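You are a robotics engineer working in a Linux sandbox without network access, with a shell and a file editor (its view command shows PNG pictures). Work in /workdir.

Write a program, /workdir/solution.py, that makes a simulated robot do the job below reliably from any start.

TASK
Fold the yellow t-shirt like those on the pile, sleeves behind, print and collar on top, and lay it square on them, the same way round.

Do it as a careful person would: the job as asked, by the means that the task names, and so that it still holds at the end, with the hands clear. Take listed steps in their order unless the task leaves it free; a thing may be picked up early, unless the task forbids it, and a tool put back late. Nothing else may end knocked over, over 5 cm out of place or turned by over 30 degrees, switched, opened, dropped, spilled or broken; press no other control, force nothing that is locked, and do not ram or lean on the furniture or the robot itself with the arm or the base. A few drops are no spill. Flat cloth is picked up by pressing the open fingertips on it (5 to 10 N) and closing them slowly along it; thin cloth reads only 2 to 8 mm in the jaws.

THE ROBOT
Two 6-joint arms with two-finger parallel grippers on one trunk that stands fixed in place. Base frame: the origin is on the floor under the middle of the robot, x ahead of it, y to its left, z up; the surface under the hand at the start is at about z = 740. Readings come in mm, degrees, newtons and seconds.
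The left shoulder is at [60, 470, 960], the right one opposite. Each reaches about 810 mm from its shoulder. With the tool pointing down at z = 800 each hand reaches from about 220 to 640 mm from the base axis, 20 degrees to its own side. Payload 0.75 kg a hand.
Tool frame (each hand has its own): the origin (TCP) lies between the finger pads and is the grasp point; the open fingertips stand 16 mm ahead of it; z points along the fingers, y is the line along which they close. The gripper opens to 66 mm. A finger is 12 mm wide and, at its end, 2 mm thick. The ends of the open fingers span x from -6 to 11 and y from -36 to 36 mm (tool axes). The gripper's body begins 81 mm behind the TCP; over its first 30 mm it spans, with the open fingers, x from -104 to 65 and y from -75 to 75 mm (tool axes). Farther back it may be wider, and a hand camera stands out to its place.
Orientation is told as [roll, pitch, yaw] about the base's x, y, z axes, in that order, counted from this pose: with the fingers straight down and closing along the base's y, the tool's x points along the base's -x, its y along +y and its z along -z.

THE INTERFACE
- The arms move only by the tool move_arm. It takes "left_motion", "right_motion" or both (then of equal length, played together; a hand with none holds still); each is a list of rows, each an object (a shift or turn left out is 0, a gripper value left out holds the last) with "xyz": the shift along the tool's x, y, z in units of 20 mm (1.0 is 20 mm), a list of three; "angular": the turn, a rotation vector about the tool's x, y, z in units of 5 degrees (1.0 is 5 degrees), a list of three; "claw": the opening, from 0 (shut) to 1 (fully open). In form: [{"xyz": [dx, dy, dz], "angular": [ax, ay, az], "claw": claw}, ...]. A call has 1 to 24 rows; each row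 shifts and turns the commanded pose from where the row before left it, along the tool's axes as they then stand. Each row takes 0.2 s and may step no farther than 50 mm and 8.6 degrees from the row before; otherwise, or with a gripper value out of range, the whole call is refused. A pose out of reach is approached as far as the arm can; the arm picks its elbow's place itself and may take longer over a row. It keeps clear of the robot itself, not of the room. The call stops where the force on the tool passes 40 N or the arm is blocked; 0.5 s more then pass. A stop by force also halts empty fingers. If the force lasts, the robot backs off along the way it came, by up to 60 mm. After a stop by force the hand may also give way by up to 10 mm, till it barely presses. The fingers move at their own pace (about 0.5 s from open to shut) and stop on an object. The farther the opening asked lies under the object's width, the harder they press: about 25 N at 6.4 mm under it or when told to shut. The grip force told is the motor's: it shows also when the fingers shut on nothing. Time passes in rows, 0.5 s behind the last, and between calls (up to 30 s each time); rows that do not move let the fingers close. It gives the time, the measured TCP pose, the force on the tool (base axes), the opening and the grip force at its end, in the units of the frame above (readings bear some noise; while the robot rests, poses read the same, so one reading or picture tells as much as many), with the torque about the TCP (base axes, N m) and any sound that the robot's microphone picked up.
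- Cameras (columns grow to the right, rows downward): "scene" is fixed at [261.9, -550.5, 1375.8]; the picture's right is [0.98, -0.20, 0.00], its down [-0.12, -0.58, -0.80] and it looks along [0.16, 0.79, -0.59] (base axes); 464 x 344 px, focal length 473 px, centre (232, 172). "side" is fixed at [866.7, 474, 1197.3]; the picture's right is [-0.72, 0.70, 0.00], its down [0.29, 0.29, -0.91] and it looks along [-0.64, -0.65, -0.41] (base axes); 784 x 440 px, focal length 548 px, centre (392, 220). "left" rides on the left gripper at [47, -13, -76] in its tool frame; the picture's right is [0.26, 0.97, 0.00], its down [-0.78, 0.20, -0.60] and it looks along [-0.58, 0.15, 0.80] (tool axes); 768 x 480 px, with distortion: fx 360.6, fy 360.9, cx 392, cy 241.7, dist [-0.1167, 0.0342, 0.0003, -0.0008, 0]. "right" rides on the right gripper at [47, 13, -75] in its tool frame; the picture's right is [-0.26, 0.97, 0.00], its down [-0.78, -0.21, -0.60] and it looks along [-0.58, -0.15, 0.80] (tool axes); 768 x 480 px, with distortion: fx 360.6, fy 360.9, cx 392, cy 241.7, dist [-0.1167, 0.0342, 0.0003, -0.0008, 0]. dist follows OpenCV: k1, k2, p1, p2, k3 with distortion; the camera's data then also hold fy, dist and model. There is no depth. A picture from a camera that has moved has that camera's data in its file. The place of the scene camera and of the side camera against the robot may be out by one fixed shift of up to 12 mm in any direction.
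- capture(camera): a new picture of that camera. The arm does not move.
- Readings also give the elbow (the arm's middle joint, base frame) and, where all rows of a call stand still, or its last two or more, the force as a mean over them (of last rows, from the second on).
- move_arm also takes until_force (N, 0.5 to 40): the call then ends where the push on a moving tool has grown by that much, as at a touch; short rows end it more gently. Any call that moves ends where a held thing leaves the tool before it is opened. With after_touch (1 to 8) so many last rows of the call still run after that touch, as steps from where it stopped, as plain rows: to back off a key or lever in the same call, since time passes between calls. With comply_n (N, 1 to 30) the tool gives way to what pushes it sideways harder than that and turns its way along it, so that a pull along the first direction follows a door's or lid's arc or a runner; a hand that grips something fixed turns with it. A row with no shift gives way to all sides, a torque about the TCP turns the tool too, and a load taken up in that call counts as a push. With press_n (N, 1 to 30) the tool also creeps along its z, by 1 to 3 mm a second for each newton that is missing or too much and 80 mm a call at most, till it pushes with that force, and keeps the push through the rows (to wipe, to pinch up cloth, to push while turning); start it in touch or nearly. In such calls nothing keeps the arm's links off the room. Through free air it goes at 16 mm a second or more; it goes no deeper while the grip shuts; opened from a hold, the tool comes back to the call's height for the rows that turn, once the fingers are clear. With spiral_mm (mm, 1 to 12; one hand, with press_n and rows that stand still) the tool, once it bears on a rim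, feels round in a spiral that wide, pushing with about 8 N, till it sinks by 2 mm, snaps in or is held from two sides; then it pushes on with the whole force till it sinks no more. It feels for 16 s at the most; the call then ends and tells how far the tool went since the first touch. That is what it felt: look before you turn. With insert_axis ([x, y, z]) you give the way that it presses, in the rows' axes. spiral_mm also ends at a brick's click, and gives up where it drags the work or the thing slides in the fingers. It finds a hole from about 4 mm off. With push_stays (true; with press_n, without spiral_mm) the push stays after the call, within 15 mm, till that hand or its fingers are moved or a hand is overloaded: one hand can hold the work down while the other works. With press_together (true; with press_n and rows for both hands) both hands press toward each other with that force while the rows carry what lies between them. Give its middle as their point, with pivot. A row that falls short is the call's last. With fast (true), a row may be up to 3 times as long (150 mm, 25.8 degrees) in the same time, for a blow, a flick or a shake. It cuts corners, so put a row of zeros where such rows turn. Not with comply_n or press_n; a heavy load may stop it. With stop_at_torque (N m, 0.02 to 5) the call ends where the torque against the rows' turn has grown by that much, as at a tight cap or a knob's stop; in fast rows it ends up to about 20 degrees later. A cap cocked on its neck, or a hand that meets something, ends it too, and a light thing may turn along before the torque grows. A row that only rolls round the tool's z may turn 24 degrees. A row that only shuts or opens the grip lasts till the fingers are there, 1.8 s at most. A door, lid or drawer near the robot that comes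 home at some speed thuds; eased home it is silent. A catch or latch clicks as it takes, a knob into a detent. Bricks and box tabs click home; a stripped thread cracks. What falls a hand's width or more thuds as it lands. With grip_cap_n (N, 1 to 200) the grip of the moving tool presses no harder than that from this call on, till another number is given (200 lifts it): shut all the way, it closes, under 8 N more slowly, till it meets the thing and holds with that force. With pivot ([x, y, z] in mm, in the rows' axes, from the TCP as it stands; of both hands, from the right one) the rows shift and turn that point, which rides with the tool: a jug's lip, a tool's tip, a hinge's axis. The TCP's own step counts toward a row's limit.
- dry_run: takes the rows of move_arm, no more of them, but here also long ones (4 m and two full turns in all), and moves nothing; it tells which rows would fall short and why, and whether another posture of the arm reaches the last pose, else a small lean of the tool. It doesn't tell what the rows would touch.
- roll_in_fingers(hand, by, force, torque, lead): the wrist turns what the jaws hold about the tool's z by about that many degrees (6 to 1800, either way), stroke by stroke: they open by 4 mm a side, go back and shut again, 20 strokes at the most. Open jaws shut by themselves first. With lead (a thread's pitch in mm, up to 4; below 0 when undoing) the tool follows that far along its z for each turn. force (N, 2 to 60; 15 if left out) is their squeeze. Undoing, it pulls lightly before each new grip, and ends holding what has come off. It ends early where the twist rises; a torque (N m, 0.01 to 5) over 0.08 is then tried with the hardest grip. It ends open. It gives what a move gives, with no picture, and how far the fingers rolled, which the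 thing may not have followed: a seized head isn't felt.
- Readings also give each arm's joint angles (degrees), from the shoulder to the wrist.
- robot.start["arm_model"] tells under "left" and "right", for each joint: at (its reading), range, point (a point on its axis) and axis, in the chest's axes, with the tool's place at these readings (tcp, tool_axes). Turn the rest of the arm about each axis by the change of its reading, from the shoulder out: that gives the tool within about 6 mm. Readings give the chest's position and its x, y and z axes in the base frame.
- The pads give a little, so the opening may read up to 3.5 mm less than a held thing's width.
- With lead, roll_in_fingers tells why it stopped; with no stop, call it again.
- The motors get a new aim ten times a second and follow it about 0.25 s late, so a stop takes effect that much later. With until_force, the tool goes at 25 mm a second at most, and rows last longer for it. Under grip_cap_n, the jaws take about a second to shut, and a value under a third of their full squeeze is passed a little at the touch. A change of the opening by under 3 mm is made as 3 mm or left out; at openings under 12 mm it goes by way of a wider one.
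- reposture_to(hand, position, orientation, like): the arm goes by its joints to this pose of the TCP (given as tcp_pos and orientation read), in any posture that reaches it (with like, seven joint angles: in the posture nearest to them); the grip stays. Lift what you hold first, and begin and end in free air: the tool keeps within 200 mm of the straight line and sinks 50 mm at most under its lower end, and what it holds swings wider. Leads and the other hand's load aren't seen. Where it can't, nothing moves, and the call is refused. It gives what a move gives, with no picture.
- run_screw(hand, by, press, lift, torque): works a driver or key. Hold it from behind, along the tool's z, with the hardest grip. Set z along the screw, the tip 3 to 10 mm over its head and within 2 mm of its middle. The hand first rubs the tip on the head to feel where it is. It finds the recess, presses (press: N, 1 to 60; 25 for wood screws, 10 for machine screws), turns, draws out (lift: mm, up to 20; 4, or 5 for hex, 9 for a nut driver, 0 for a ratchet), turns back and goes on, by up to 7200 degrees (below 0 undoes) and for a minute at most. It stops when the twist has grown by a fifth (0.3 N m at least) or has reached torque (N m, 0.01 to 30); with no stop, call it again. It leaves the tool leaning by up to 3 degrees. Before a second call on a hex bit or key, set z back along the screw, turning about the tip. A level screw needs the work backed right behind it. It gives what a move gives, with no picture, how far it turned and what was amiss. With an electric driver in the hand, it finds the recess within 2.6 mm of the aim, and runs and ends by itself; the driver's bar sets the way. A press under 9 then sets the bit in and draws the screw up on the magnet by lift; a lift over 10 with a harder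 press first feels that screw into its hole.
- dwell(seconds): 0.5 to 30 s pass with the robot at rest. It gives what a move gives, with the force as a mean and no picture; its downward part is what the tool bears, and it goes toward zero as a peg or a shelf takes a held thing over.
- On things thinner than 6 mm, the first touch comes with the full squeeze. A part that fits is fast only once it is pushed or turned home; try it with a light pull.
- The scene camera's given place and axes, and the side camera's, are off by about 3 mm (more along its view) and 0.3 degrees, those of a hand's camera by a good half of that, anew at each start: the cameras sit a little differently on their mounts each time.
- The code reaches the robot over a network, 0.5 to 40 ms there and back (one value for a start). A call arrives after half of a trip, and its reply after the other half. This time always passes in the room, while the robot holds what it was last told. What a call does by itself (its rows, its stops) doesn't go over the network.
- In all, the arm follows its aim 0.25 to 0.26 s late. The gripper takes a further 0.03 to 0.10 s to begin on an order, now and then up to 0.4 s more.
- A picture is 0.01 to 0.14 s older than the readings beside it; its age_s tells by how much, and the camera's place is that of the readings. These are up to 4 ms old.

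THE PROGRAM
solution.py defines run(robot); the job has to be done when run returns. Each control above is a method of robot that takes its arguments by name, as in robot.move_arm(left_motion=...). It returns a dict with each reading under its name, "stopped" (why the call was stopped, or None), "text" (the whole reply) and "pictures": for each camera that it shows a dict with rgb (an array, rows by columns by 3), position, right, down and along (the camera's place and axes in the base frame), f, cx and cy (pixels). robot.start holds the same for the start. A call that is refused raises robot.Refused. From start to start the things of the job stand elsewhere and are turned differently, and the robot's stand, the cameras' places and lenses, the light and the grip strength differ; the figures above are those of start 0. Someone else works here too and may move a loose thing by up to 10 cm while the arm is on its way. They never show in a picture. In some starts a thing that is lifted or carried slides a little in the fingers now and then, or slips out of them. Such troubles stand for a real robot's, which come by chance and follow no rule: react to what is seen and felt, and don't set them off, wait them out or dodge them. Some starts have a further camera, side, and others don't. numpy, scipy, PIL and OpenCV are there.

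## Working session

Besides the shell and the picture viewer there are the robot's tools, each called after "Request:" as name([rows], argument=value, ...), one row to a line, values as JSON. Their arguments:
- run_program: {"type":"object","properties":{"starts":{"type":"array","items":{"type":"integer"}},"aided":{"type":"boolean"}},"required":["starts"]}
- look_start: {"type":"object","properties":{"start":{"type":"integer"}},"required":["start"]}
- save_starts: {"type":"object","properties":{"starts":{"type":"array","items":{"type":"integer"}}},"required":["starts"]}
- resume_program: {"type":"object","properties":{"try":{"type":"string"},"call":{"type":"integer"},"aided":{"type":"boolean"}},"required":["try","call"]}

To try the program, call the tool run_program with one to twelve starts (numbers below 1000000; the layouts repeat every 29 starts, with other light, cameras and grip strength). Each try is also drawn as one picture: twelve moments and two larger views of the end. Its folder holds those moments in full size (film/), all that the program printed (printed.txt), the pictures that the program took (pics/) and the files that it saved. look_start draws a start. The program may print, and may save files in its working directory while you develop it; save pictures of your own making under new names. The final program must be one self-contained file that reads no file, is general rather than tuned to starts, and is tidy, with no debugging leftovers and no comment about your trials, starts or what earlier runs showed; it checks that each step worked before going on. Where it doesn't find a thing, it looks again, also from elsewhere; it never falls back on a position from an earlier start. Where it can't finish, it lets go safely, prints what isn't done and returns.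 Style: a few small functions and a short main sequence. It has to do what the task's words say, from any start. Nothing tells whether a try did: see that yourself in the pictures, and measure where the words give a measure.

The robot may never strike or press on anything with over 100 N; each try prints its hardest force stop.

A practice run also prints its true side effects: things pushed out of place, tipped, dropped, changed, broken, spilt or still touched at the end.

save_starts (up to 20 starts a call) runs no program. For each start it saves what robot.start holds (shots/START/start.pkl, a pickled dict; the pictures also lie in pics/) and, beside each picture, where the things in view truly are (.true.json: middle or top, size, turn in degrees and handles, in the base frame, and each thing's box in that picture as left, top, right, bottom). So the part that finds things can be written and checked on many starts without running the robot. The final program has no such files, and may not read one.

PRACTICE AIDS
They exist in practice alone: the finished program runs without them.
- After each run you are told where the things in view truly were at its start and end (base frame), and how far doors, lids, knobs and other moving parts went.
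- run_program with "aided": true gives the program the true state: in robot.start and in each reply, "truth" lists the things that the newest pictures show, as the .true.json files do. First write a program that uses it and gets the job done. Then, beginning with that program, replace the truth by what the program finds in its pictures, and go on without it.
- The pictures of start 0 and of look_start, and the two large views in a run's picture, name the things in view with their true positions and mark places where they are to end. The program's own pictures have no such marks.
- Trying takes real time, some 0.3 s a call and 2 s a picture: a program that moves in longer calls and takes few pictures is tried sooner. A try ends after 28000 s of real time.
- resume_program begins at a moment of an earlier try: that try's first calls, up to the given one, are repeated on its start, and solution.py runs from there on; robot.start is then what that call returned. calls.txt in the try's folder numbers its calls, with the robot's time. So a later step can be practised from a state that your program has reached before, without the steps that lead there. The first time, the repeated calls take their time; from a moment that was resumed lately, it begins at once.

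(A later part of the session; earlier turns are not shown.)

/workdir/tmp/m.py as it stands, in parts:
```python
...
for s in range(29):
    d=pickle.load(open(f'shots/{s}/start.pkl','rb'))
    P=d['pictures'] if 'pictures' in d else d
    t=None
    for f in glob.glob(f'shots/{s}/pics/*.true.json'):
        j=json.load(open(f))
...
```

View /workdir/tmp/sc.png

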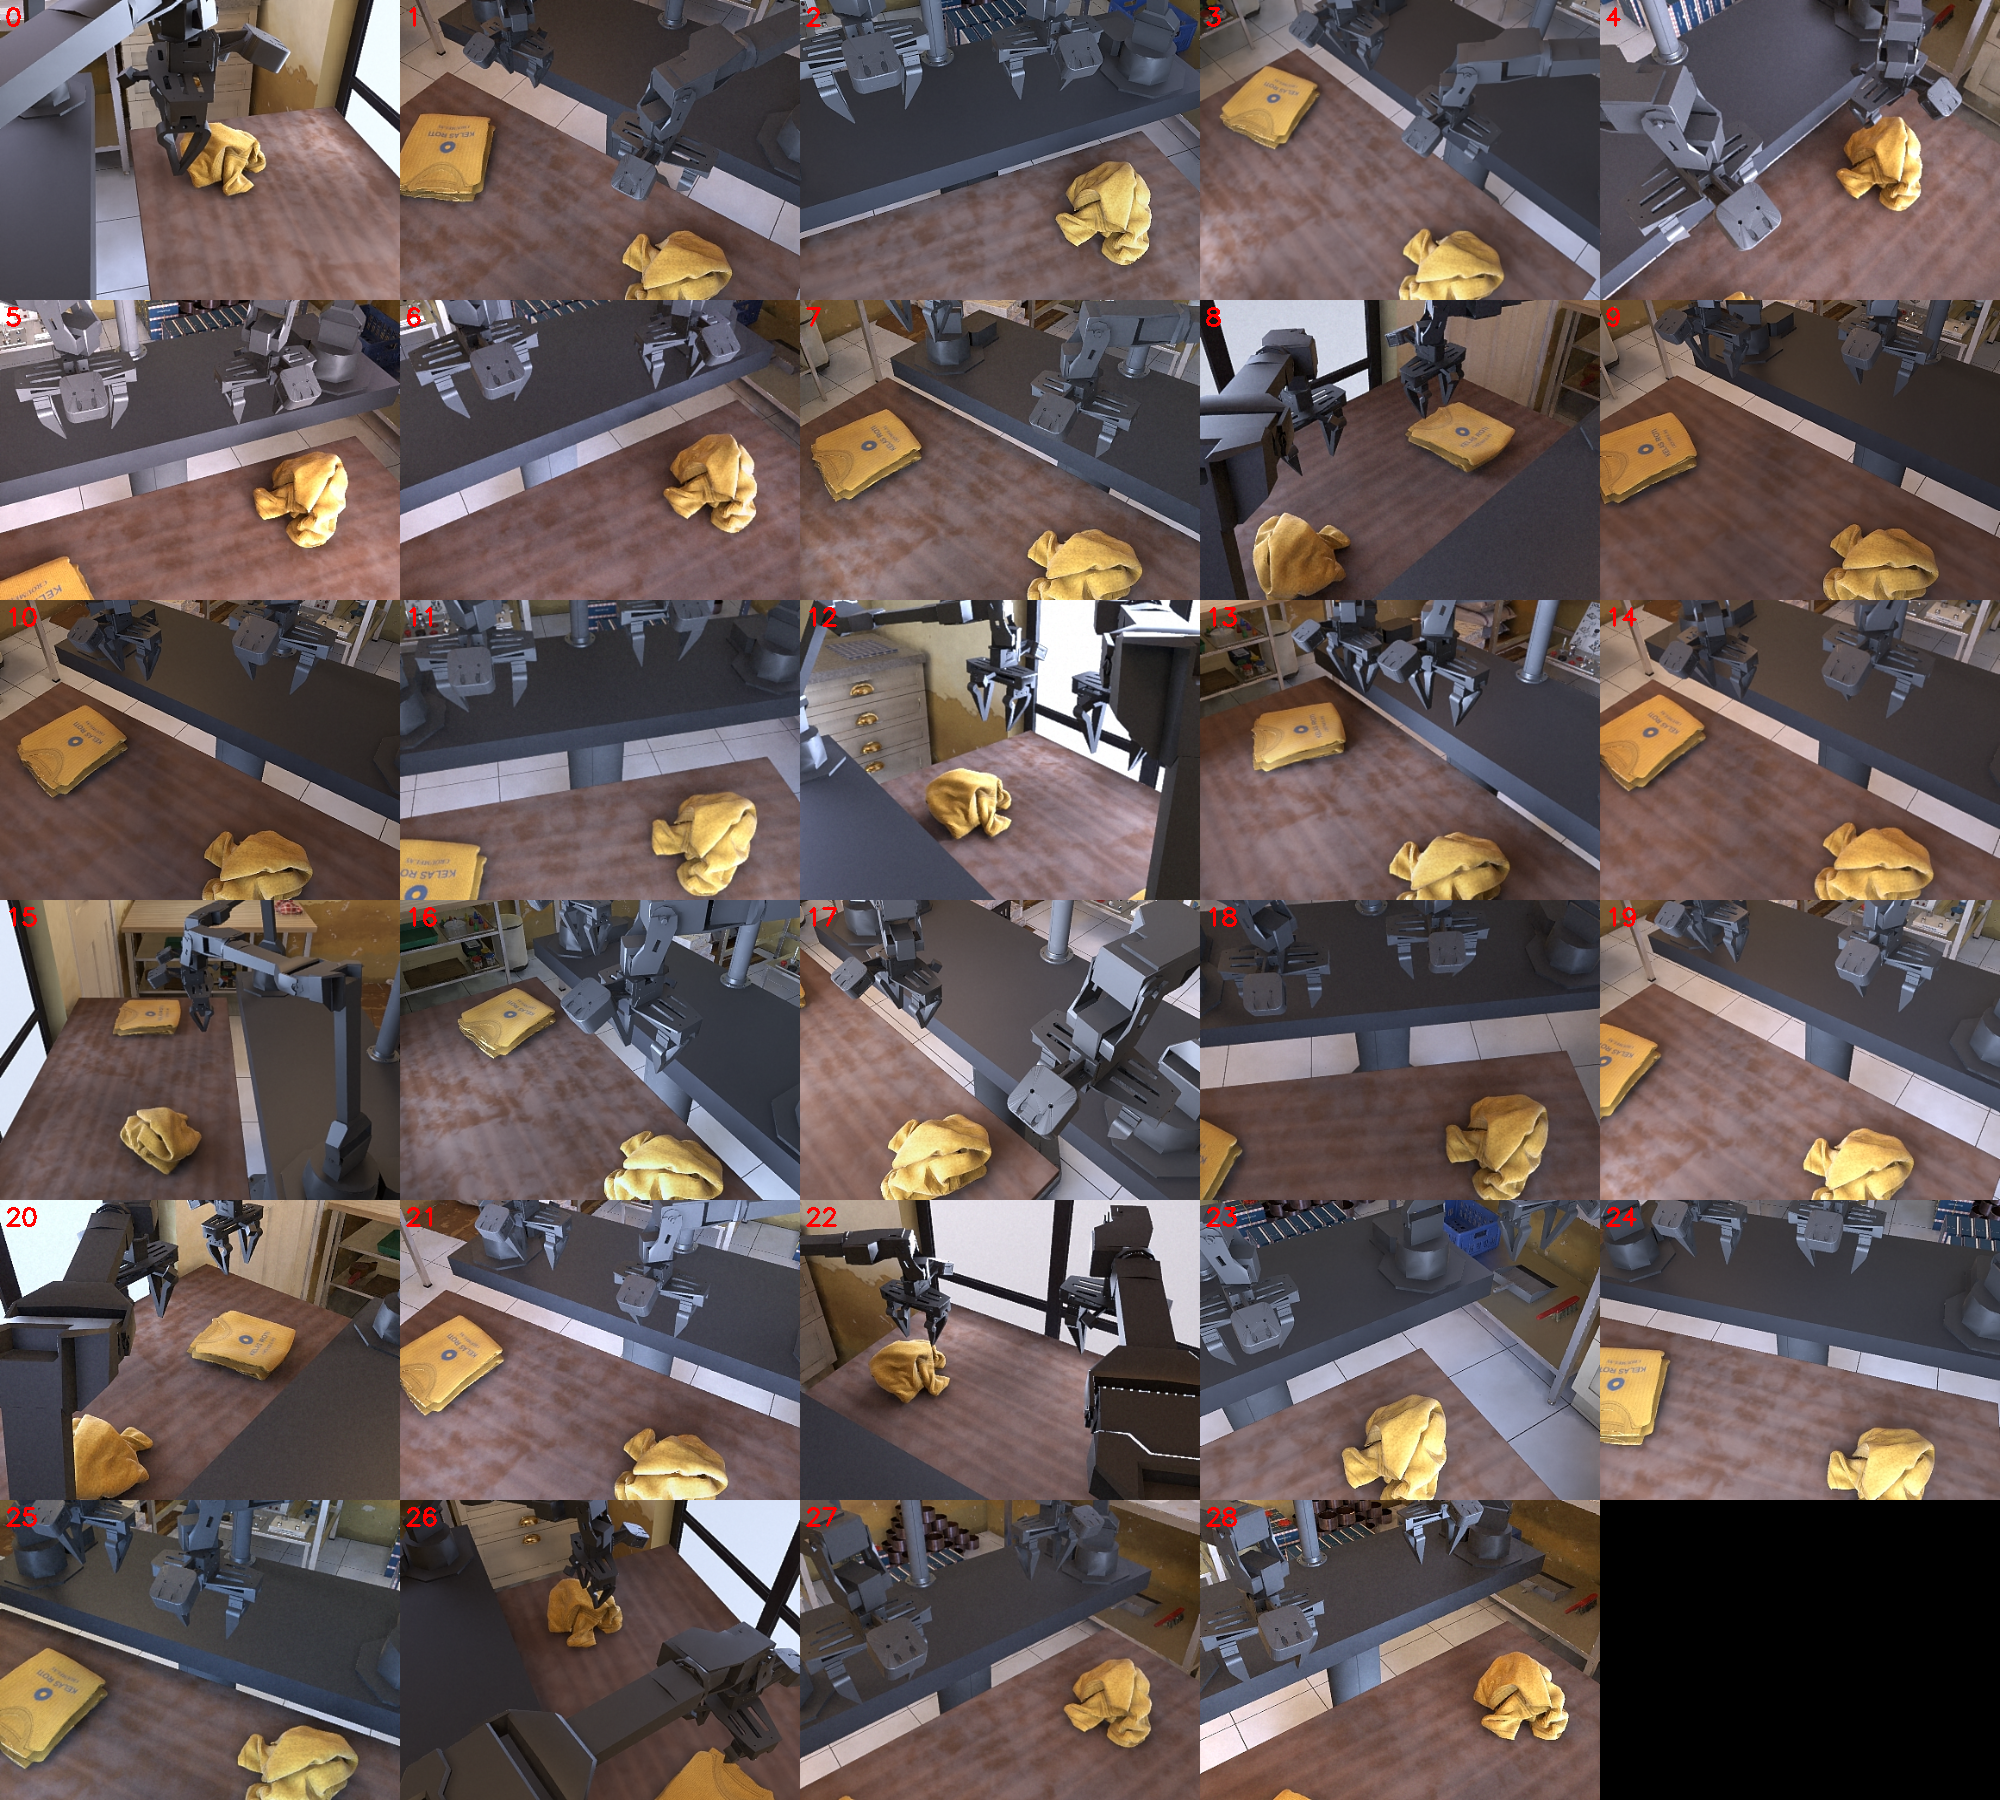

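View /workdir/tmp/sd.png

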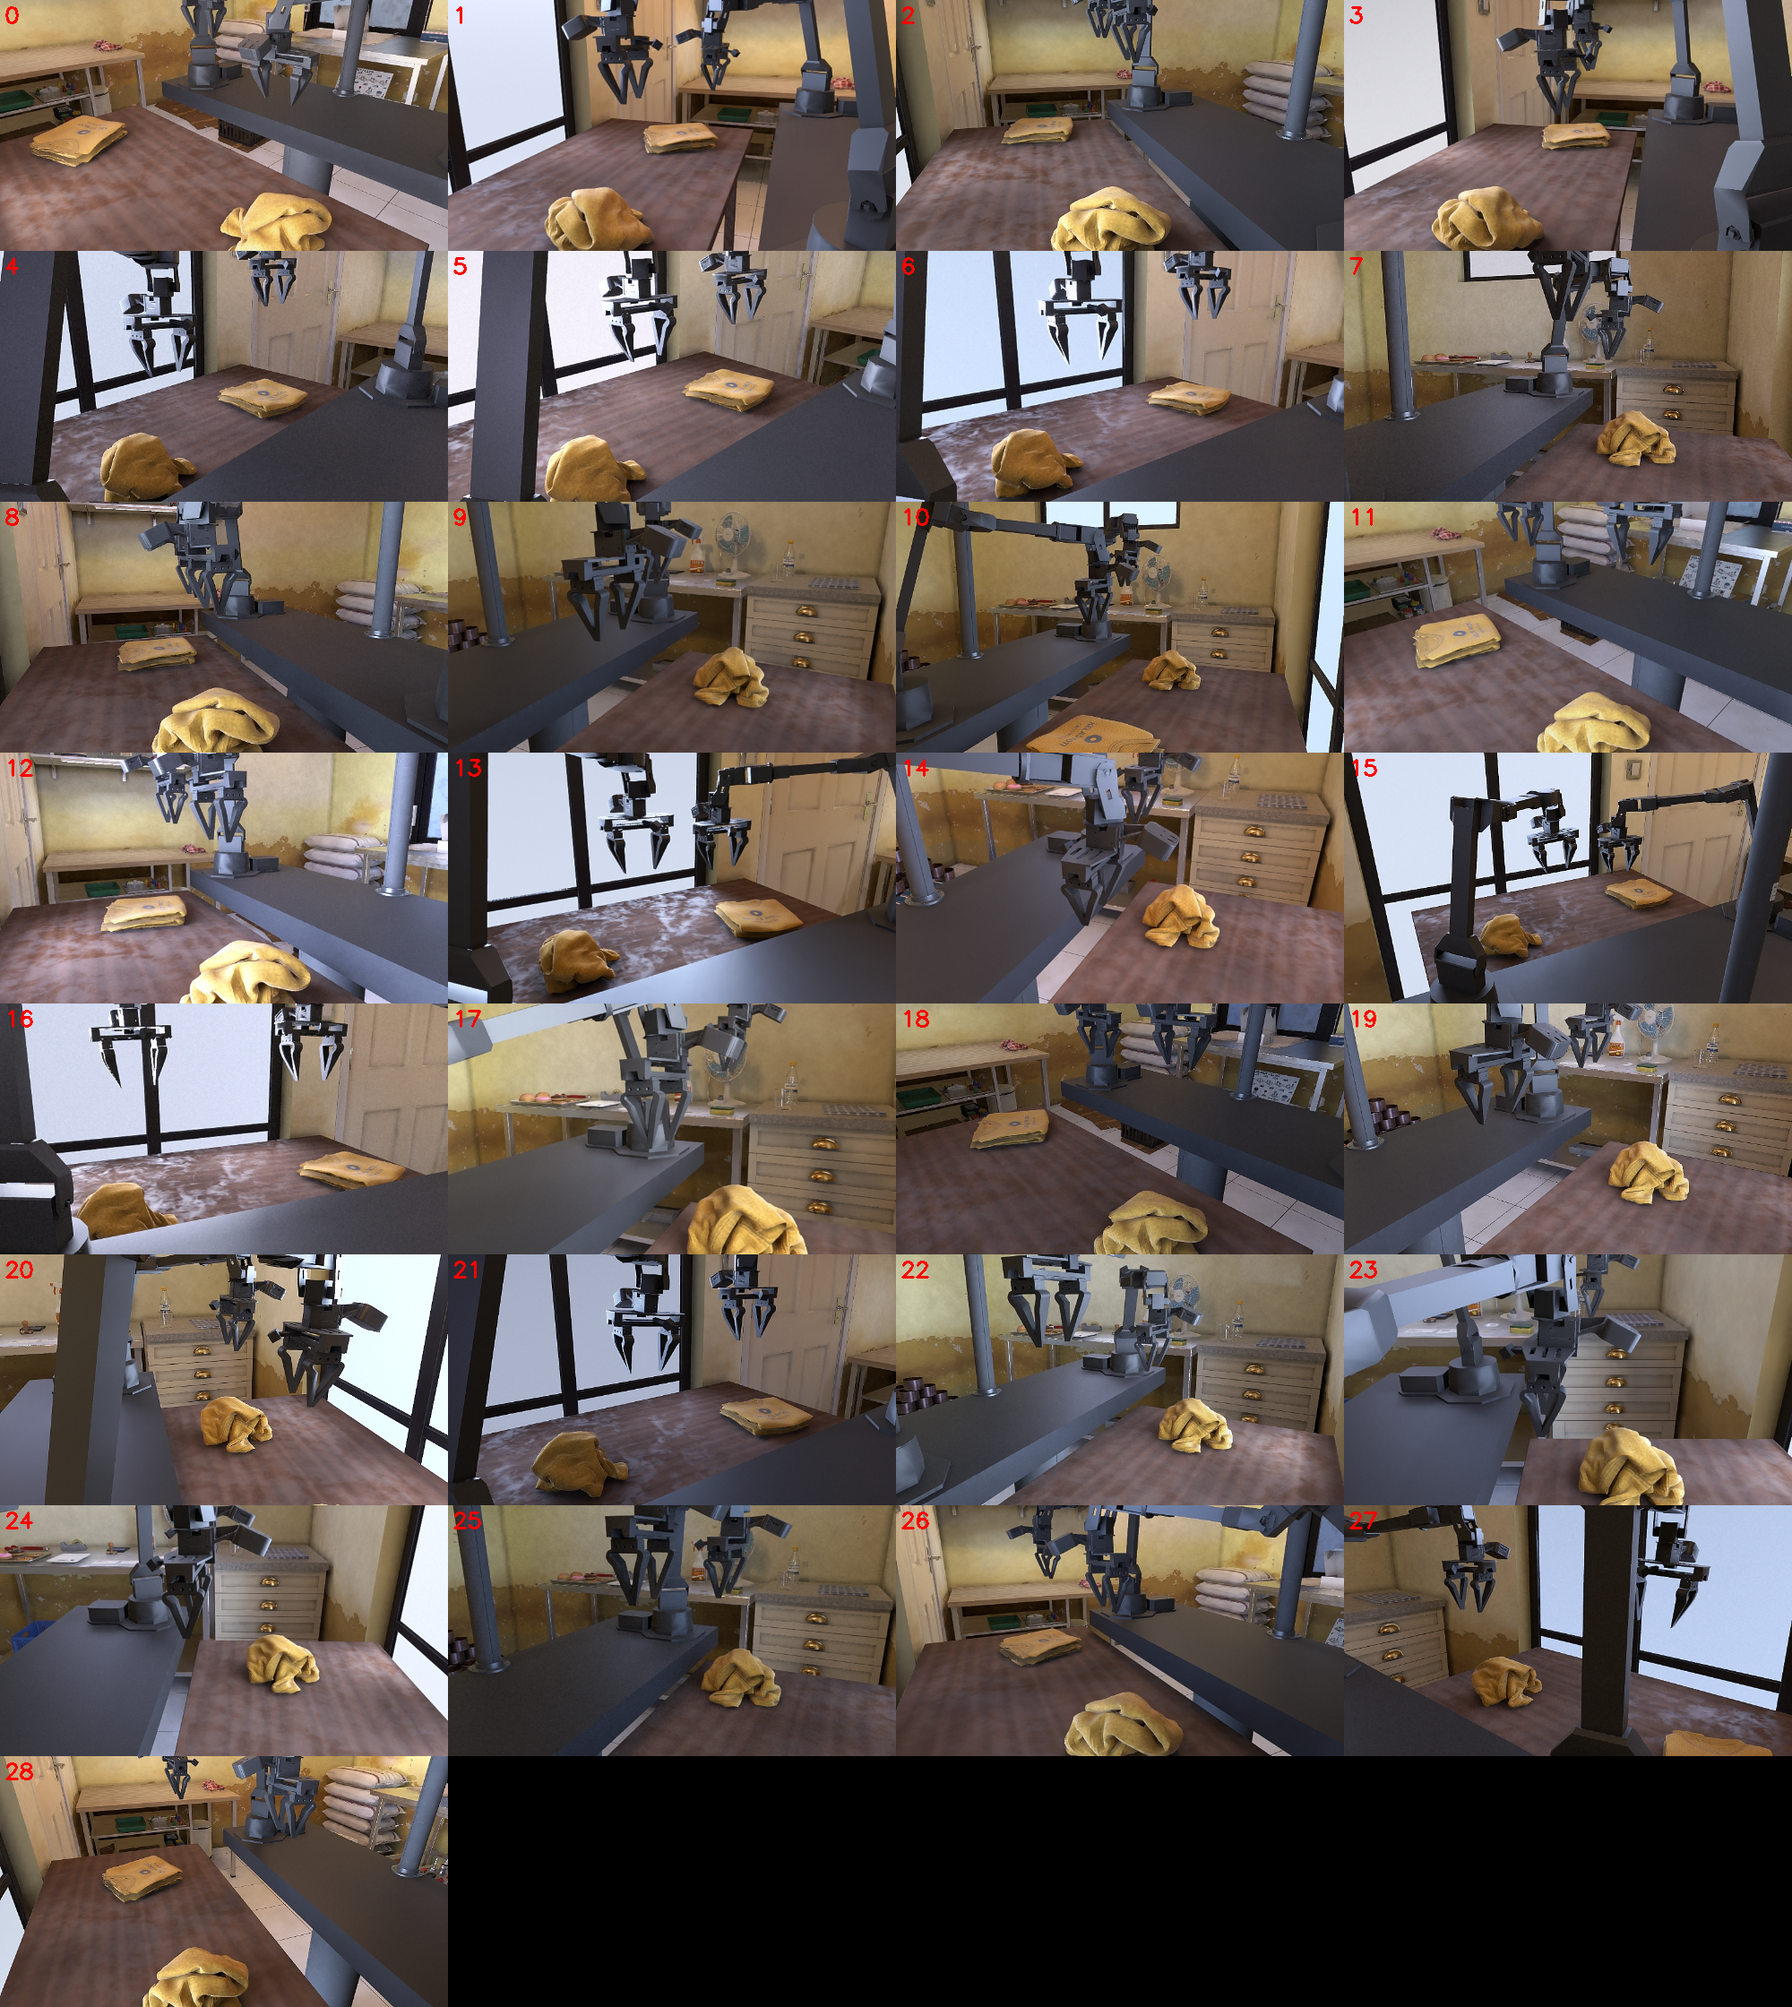

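```bash
cd /workdir; cat > tmp/geo.py <<'E'
import numpy as np,cv2,json
def project(cam,P):
    d=np.asarray(P,float)-np.asarray(cam['position'])
    z=d@np.asarray(cam['along']); zz=np.where(z>1,z,np.nan)
    x=d@np.asarray(cam['right'])/zz; y=d@np.asarray(cam['down'])/zz
    if 'dist' in cam:
        k1,k2,p1,p2,k3=cam['dist']; r=x*x+y*y; g=1+k1*r+k2*r*r
        g=np.where(r<2.5,g,np.nan)
        x,y=x*g+2*p1*x*y+p2*(r+2*x*x),y*g+p1*(r+2*y*y)+2*p2*x*y
    return np.stack([cam['f']*x+cam['cx'],cam.get('fy',cam['f'])*y+cam['cy']],-1)
def ortho(cam,z=740,res=3,X=(100,1000),Y=(-850,750)):
    xs=np.arange(X[1],X[0],-res);ys=np.arange(Y[1],Y[0],-res)
    xx,yy=np.meshgrid(xs,ys,indexing='ij')
    uv=np.nan_to_num(project(cam,np.stack([xx,yy,np.full(xx.shape,z)],-1)),nan=-9).astype(np.float32)
    return cv2.remap(cam['rgb'],uv[...,0],uv[...,1],cv2.INTER_LINEAR)
def grid(L,n):
    L=list(L)
    while len(L)%n: L.append(np.zeros_like(L[0]))
    return np.vstack([np.hstack(L[i:i+n]) for i in range(0,len(L),n)])
def loadpic(p):
    c=json.load(open(p[:-4]+'.json')); c['rgb']=cv2.imread(p)[...,::-1].copy(); return c
E
cat > tmp/m2.py <<'E'
import pickle,glob,sys
sys.path.insert(0,'tmp')
from geo import *
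L=[]
for s in range(29):
    d=pickle.load(open(f'shots/{s}/start.pkl','rb'))
    th={}
    for f in glob.glob(f'shots/{s}/pics/*.true.json'):
        for t in json.load(open(f))['things']: th[t['centre'][2]]=t
    t=th[777.0]; a=np.array(t['own_corners']); v=a[2]-a[0]
    print(s,t['centre'],round(np.degrees(np.arctan2(v[1],v[0]))),[(th[k]['centre'],th[k]['yaw'],th[k]['size']) for k in (771.,750.) if k in th])
    P=d.get('pictures',d)
    ims=[ortho(P[c],res=4) for c in ('left','right','scene','side')]
    st=np.stack(ims).astype(float)
    score=(st[...,0]-st[...,2])
    im=np.take_along_axis(st,score.argmax(0)[None,...,None],0)[0].astype(np.uint8).copy()
    for x in range(200,1000,100): cv2.line(im,(0,(1000-x)//4),(400,(1000-x)//4),(0,255,0) if x==500 else (90,90,90))
    for y in range(-800,800,200): cv2.line(im,((750-y)//4,0),((750-y)//4,225),(0,255,0) if y==0 else (90,90,90))
    cv2.putText(im,str(s),(5,25),0,0.8,(255,0,0),2);L.append(im)
cv2.imwrite('tmp/o.png',grid(L,5)[...,::-1])
E
python3 tmp/m2.py
```

```text
0 [474.0, 209.0, 777.0] -79 []
1 [458.0, 349.0, 777.0] -97 [([492.0, -262.0, 771.0], -58.0, [215.0, 244.0, 21.0]), ([497.0, -253.0, 750.0], -61.0, [215.0, 244.0, 21.0])]
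2 [356.0, 196.0, 777.0] -90 []
3 [432.0, 243.0, 777.0] -92 [([426.0, -431.0, 771.0], -68.0, [215.0, 244.0, 21.0]), ([434.0, -420.0, 750.0], -71.0, [215.0, 244.0, 21.0])]
4 [354.0, 169.0, 777.0] -106 [([437.0, -351.0, 771.0], -97.0, [215.0, 244.0, 21.0]), ([446.0, -355.0, 750.0], -100.0, [215.0, 244.0, 21.0])]
5 [359.0, 240.0, 777.0] -105 [([460.0, -322.0, 771.0], -79.0, [215.0, 244.0, 21.0]), ([471.0, -310.0, 750.0], -82.0, [215.0, 244.0, 21.0])]
6 [409.0, 224.0, 777.0] -92 [([537.0, -403.0, 771.0], -74.0, [215.0, 244.0, 21.0])]
7 [391.0, 174.0, 777.0] -97 [([431.0, -416.0, 771.0], -102.0, [215.0, 244.0, 21.0]), ([440.0, -419.0, 750.0], -105.0, [215.0, 244.0, 21.0])]
8 [380.0, 260.0, 777.0] -90 [([411.0, -285.0, 771.0], -88.0, [215.0, 244.0, 21.0]), ([420.0, -280.0, 750.0], -90.0, [215.0, 244.0, 21.0])]
9 [440.0, 193.0, 777.0] -108 [([513.0, -432.0, 771.0], -110.0, [215.0, 244.0, 21.0]), ([523.0, -430.0, 750.0], -113.0, [215.0, 244.0, 21.0])]
10 [444.0, 265.0, 777.0] -101 [([405.0, -290.0, 771.0], -98.0, [215.0, 244.0, 21.0]), ([415.0, -295.0, 750.0], -101.0, [215.0, 244.0, 21.0])]
11 [463.0, 129.0, 777.0] -111 [([473.0, -420.0, 771.0], -104.0, [215.0, 244.0, 21.0]), ([483.0, -421.0, 750.0], -107.0, [215.0, 244.0, 21.0])]
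12 [345.0, 160.0, 777.0] -81 [([402.0, -358.0, 771.0], -99.0, [215.0, 244.0, 21.0]), ([411.0, -363.0, 750.0], -102.0, [215.0, 244.0, 21.0])]
13 [409.0, 281.0, 777.0] -74 [([409.0, -280.0, 771.0], -109.0, [215.0, 244.0, 21.0]), ([419.0, -279.0, 750.0], -112.0, [215.0, 244.0, 21.0])]
14 [389.0, 265.0, 777.0] -110 [([397.0, -355.0, 771.0], -95.0, [215.0, 244.0, 21.0]), ([406.0, -357.0, 750.0], -97.0, [215.0, 244.0, 21.0])]
15 [422.0, 261.0, 777.0] -106 [([519.0, -358.0, 771.0], -88.0, [215.0, 244.0, 21.0]), ([528.0, -353.0, 750.0], -91.0, [215.0, 244.0, 21.0])]
16 [349.0, 348.0, 777.0] -96 [([408.0, -287.0, 771.0], -73.0, [215.0, 244.0, 21.0]), ([417.0, -274.0, 750.0], -75.0, [215.0, 244.0, 21.0])]
17 [371.0, 198.0, 777.0] -84 []
18 [478.0, 199.0, 777.0] -101 [([463.0, -450.0, 771.0], -117.0, [215.0, 244.0, 21.0]), ([473.0, -446.0, 750.0], -120.0, [215.0, 244.0, 21.0])]
19 [471.0, 334.0, 777.0] -87 [([583.0, -320.0, 771.0], -78.0, [215.0, 244.0, 21.0]), ([594.0, -307.0, 750.0], -81.0, [215.0, 244.0, 21.0])]
20 [376.0, 212.0, 777.0] -95 [([385.0, -280.0, 771.0], -78.0, [215.0, 244.0, 21.0]), ([396.0, -267.0, 750.0], -81.0, [215.0, 244.0, 21.0])]
21 [461.0, 219.0, 777.0] -119 [([441.0, -382.0, 771.0], -103.0, [215.0, 244.0, 21.0]), ([451.0, -385.0, 750.0], -105.0, [215.0, 244.0, 21.0])]
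22 [419.0, 172.0, 777.0] -85 [([416.0, -482.0, 771.0], -60.0, [215.0, 244.0, 21.0]), ([422.0, -474.0, 750.0], -62.0, [215.0, 244.0, 21.0])]
23 [435.0, 185.0, 777.0] -107 []
24 [466.0, 291.0, 777.0] -86 [([432.0, -327.0, 771.0], -75.0, [215.0, 244.0, 21.0]), ([442.0, -314.0, 750.0], -77.0, [215.0, 244.0, 21.0])]
25 [323.0, 320.0, 777.0] -100 [([390.0, -218.0, 771.0], -97.0, [215.0, 244.0, 21.0]), ([399.0, -221.0, 750.0], -100.0, [215.0, 244.0, 21.0])]
26 [385.0, 163.0, 777.0] -114 [([409.0, -447.0, 771.0], -70.0, [215.0, 244.0, 21.0]), ([418.0, -435.0, 750.0], -72.0, [215.0, 244.0, 21.0])]
27 [439.0, 126.0, 777.0] -105 [([439.0, -492.0, 771.0], -70.0, [215.0, 244.0, 21.0]), ([448.0, -480.0, 750.0], -73.0, [215.0, 244.0, 21.0])]
28 [499.0, 162.0, 777.0] -74 [([549.0, -396.0, 771.0], -65.0, [215.0, 244.0, 21.0]), ([556.0, -388.0, 750.0], -68.0, [215.0, 244.0, 21.0])]
```

View /workdir/tmp/o.png

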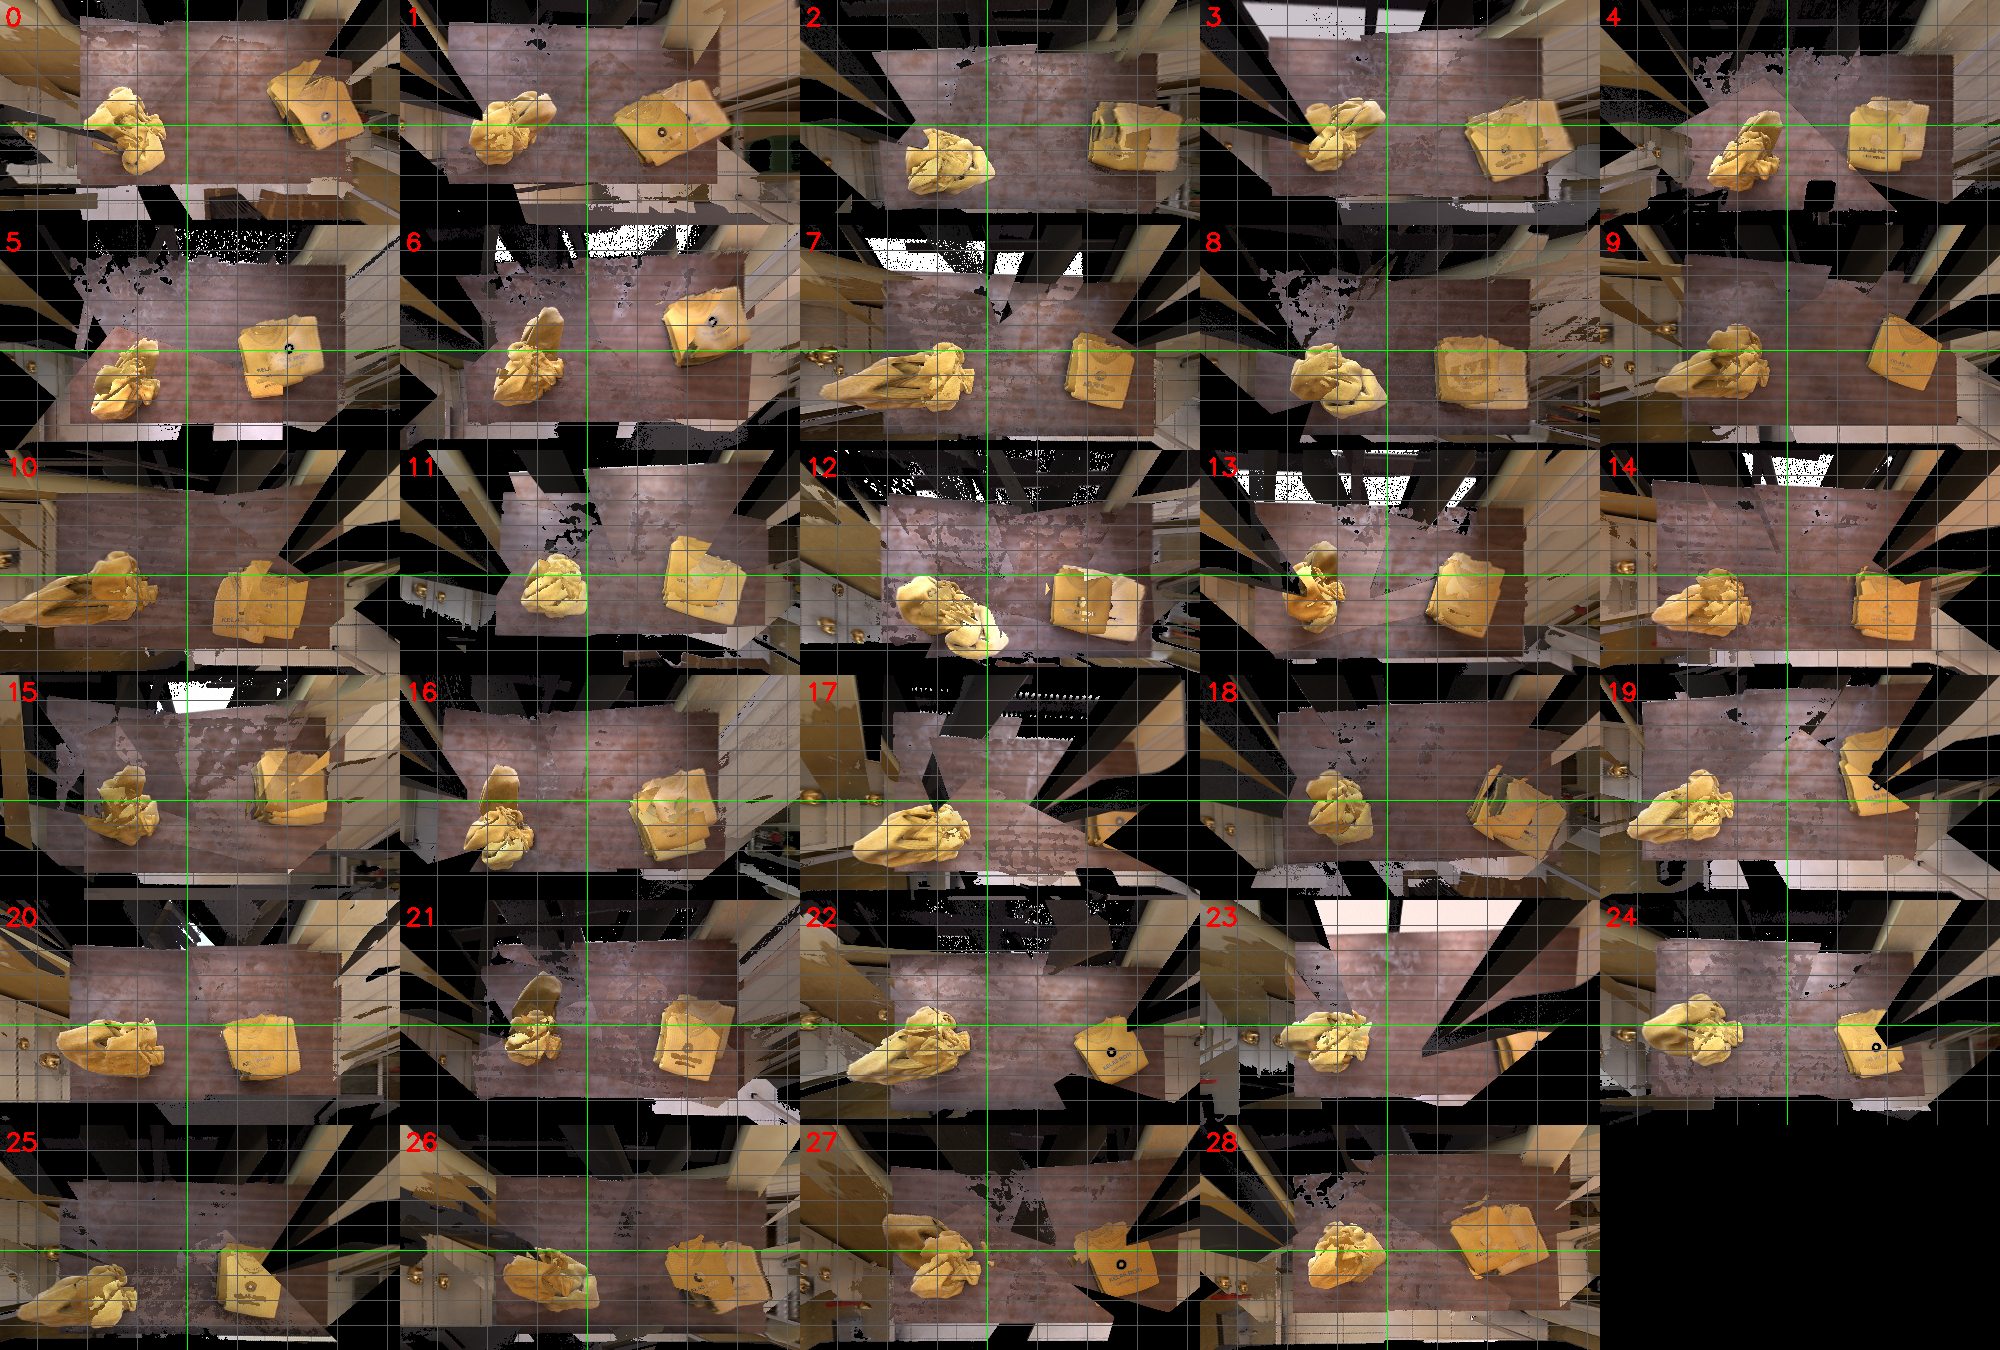

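```bash
cd /workdir; mkdir -p dev; cat > dev/base.py <<'E'
import time
import cv2
import numpy as np
from scipy.spatial.transform import Rotation as Rot, Slerp

DOWN = np.diag([-1.0, 1.0, -1.0])
HANDS = ("left", "right")
TABLE = 740.0

def rpy(r, p, y):
    return Rot.from_euler("xyz", [r, p, y], degrees=True).as_matrix() @ DOWN

def to_rpy(R):
    return Rot.from_matrix(R @ DOWN).as_euler("xyz", degrees=True)

def lean(az, tilt, yaw=None):
    """fingers tilted by tilt from down toward azimuth az; yaw of the hand before tilting"""
    yaw = az if yaw is None else yaw
    ax = np.array([np.sin(np.radians(az)), -np.cos(np.radians(az)), 0])
    return Rot.from_rotvec(ax * np.radians(tilt)).as_matrix() @ rpy(0, 0, yaw)

class Bot:
    def __init__(s, robot):
        s.r = robot
        s.last = robot.start
        s.cmd = {h: s.pose(h) for h in HANDS}
        s.t0 = time.time()
    def pose(s, h):
        return np.array(s.last[h + "_tcp_pos"], float), rpy(*s.last[h + "_orientation"])
    def rows(s, h, pts, n_each, claw=None):
        p, R = s.cmd[h]
        out = []
        for (q, Q), n in zip(pts, n_each):
            q = np.array(q, float)
            p0, rv = p.copy(), Rot.from_matrix(R.T @ Q).as_rotvec() / n
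            for i in range(1, n + 1):
                pi = p0 + (q - p0) * i / n
                row = {"xyz": list(R.T @ (pi - p) / 20), "angular": list(np.degrees(rv) / 5)}
                if claw is not None: row["claw"] = claw
                out.append(row)
                p, R = pi, R @ Rot.from_rotvec(rv).as_matrix()
        s.cmd[h] = (p, R)
        return out
    def go(s, left=None, right=None, step=45, claw=None, turn=8.0, **kw):
        """each of left/right: (p,R) or list of them"""
        T = {h: ([t] if isinstance(t, tuple) else t) for h, t in zip(HANDS, (left, right)) if t is not None}
        k = len(next(iter(T.values())))
        ns = [1] * k
        for h in T:
            p, R = s.cmd[h]
            T[h] = list(T[h])
            for i, (q, Q) in enumerate(T[h]):
                q = p if q is None else np.array(q, float); Q = R if Q is None else Q
                T[h][i] = (q, Q)
                a = np.degrees(Rot.from_matrix(R.T @ Q).magnitude())
                ns[i] = max(ns[i], int(np.ceil(np.linalg.norm(q - p) / step)), int(np.ceil(a / turn)))
                p, R = q, Q
        rows = {h: s.rows(h, T[h], ns, claw.get(h) if isinstance(claw, dict) else claw) for h in T}
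        n = sum(ns)
        for i in range(0, n, 24):
            s.call("move_arm", **{h + "_motion": rows[h][i:i + 24] for h in T}, **kw)
            if s.last["stopped"]:
                for h in T: s.cmd[h] = s.pose(h)
                break
        return s.last
    def call(s, name, **kw):
        t = time.time()
        s.last = getattr(s.r, name)(**kw)
        L = s.last
        print(f"[{name} real {time.time()-t:.1f} t={L['t']}] stop={L['stopped']}")
        for h in HANDS:
            if h + "_motion" in kw or kw.get("hand") == h:
                print("   ", h, "cmd", s.cmd[h][0].round(1), to_rpy(s.cmd[h][1]).round(1), "is", L[h + "_tcp_pos"], L[h + "_orientation"], "F", L[h + "_force"], "w", L[h + "_gripper_width"], L[h + "_gripper_force"])
        return L
    def grip(s, h, claw, n=1, **kw):
        hs = HANDS if h == "both" else [h]
        return s.call("move_arm", **{x + "_motion": [{"claw": claw}] * n for x in hs}, **kw)
    def snap(s, *cams):
        out = []
        for c in cams:
            t = time.time()
            r = s.r.capture(camera=c)
            out.append(r["pictures"][c])
            print(f"[capture {c} real {time.time()-t:.1f}]", r.get("truth"))
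        return out
E
cat > dev/e1.py <<'E'
def run(robot):
    b = Bot(robot)
    print([a for a in dir(robot) if not a.startswith('_')])
    print(robot.start.keys())
    th = {t['name']: t for t in robot.start['truth']}
    c = np.array(th['yellow t-shirt']['centre'])
    r = b.go(left=([300, 300, 1150], rpy(0, 25, 0)), right=([380, -260, 1000], rpy(0, 25, 0)), claw=0)
    print(r['text'], list(r.keys()), list(r.get('pictures', {}).keys()))
    b.snap('left', 'right')
    b.go(left=([c[0], c[1], 900], rpy(0, 0, 0)), claw=1)
    b.snap('left')
    b.go(left=([c[0], c[1], 815], rpy(0, 0, 0)), step=20)
    b.grip('left', 0, 3)
    b.snap('left')
    b.go(left=([420, 150, 1250], rpy(0, -30, 0)), right=([350, -250, 1050], lean(80, 55)), step=40)
    r = b.snap('left', 'right', 'side', 'scene')
    print(b.last['text'])
E
cat dev/base.py dev/e1.py > solution.py
```

```text
(no output)
```

Request:
run_program(starts=[1], aided=true)

```text
start 1: the program ran to its end; ended at 15 s after 13 calls; force stops 0; side effects: tee is still touched; picture: runs/004_start1/film.png
truly, at the start (base frame, mm): yellow t-shirt middle [458.0, 349.0, 777.0], its own corners (two of the hem, then the upper outer ends) [[438.0, 392.0, 741.0], [469.0, 352.0, 742.0], [420.0, 250.0, 741.0], [429.0, 317.0, 741.0]], the middle of its top edge [446.0, 318.0, 801.0], 16% lying open; folded yellow t-shirt middle [492.0, -262.0, 771.0], turned -58.0 degrees; folded yellow t-shirt middle [497.0, -253.0, 750.0], turned -61.0 degrees
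truly, at the end (base frame, mm): yellow t-shirt middle [413.0, 162.0, 1051.0], its own corners (two of the hem, then the upper outer ends) [[416.0, 199.0, 791.0], [374.0, 130.0, 882.0], [450.0, 115.0, 1083.0], [382.0, 109.0, 952.0]], the middle of its top edge [430.0, 151.0, 1192.0], 9% lying open; folded yellow t-shirt middle [492.0, -262.0, 771.0], turned -58.0 degrees; folded yellow t-shirt middle [497.0, -253.0, 750.0], turned -61.0 degrees
-58.0, 'tilt': 0, 'foot_top_z': [761.0, 781.0]}, {'name': 'folded yellow t-shirt', 'centre': [497.0, -253.0, 750.0], 'size': [215.0, 244.0, 21.0], 'yaw': -61.0, 'tilt': 0, 'foot_top_z': [738.0, 762.0]}]
[capture side real 1.8] [{'name': 'yellow t-shirt', 'centre': [413.0, 160.0, 1051.0], 'corners': [[335.0, 129.0, 952.0], [405.0, 84.0, 1103.0], [499.0, 145.0, 1098.0], [402.0, 256.0, 900.0]], 'top_z': 1251.0, 'own_corners': [[413.0, 198.0, 790.0], [375.0, 127.0, 882.0], [450.0, 115.0, 1083.0], [383.0, 107.0, 953.0]], 'lies_open': 0.09, 'neck': [430.0, 151.0, 1192.0]}, {'name': 'folded yellow t-shirt', 'centre': [492.0, -262.0, 771.0], 'size': [215.0, 244.0, 21.0], 'yaw': -58.0, 'tilt': 0, 'foot_top_z': [761.0, 781.0]}, {'name': 'folded yellow t-shirt', 'centre': [497.0, -253.0, 750.0], 'size': [215.0, 244.0, 21.0], 'yaw': -61.0, 'tilt': 0, 'foot_top_z': [738.0, 762.0]}]
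[capture scene real 1.6] [{'name': 'yellow t-shirt', 'centre': [413.0, 161.0, 1051.0], 'corners': [[335.0, 132.0, 952.0], [405.0, 85.0, 1103.0], [499.0, 146.0, 1098.0], [406.0, 257.0, 901.0]], 'top_z': 1251.0, 'own_corners': [[415.0, 199.0, 791.0], [374.0, 129.0, 882.0], [450.0, 115.0, 1083.0], [382.0, 108.0, 953.0]], 'lies_open': 0.09, 'neck': [430.0, 151.0, 1192.0]}, {'name': 'folded yellow t-shirt', 'centre': [492.0, -262.0, 771.0], 'size': [215.0, 244.0, 21.0], 'yaw': -58.0, 'tilt': 0, 'foot_top_z': [761.0, 781.0]}, {'name': 'folded yellow t-shirt', 'centre': [497.0, -253.0, 750.0], 'size': [215.0, 244.0, 21.0], 'yaw': -61.0, 'tilt': 0, 'foot_top_z': [738.0, 762.0]}]
t: 14.6
left_tcp_pos: [421.6, 160.4, 1232.6]
left_orientation: [0.0, -28.8, 0.3]
left_force: [-0.2, 1.2, 0.5]
left_moment: [-0.04, 0.1, 0.03]
left_gripper_width: 7.0
left_gripper_force: 17.6
left_joint angles: [49.4, 30.6, 0.0, 12.4, -23.9, 115.5, 35.1]
left_elbow: [193.1, 315.0, 1187.9]
left hand out of reach, approached as far as the arm can: row 14 (row 14: the arm is stretched; short by 23.0 mm and 1.0 degrees)
right_tcp_pos: [349.4, -249.2, 1052.4]
right_orientation: [0.4, -55.4, 79.7]
right_force: [3.1, 1.0, 1.5]
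right_moment: [-0.09, 0.01, -0.06]
right_gripper_width: 0.0
right_gripper_force: 25.4
right_joint angles: [12.6, -14.0, 0.0, 123.4, 60.4, 61.0, -94.3]
right_elbow: [45.0, -473.0, 1265.0]
left joints allow a turn about the tool's z of: [210.0, -140.0]
right joints allow a turn about the tool's z of: [270.0, -80.0]
chest position: [0.0, 0.0, 959.8]
chest axes: [[1.0, 0.0, 0.0], [0.0, 1.0, 0.0], [0.0, 0.0, 1.0]]
```

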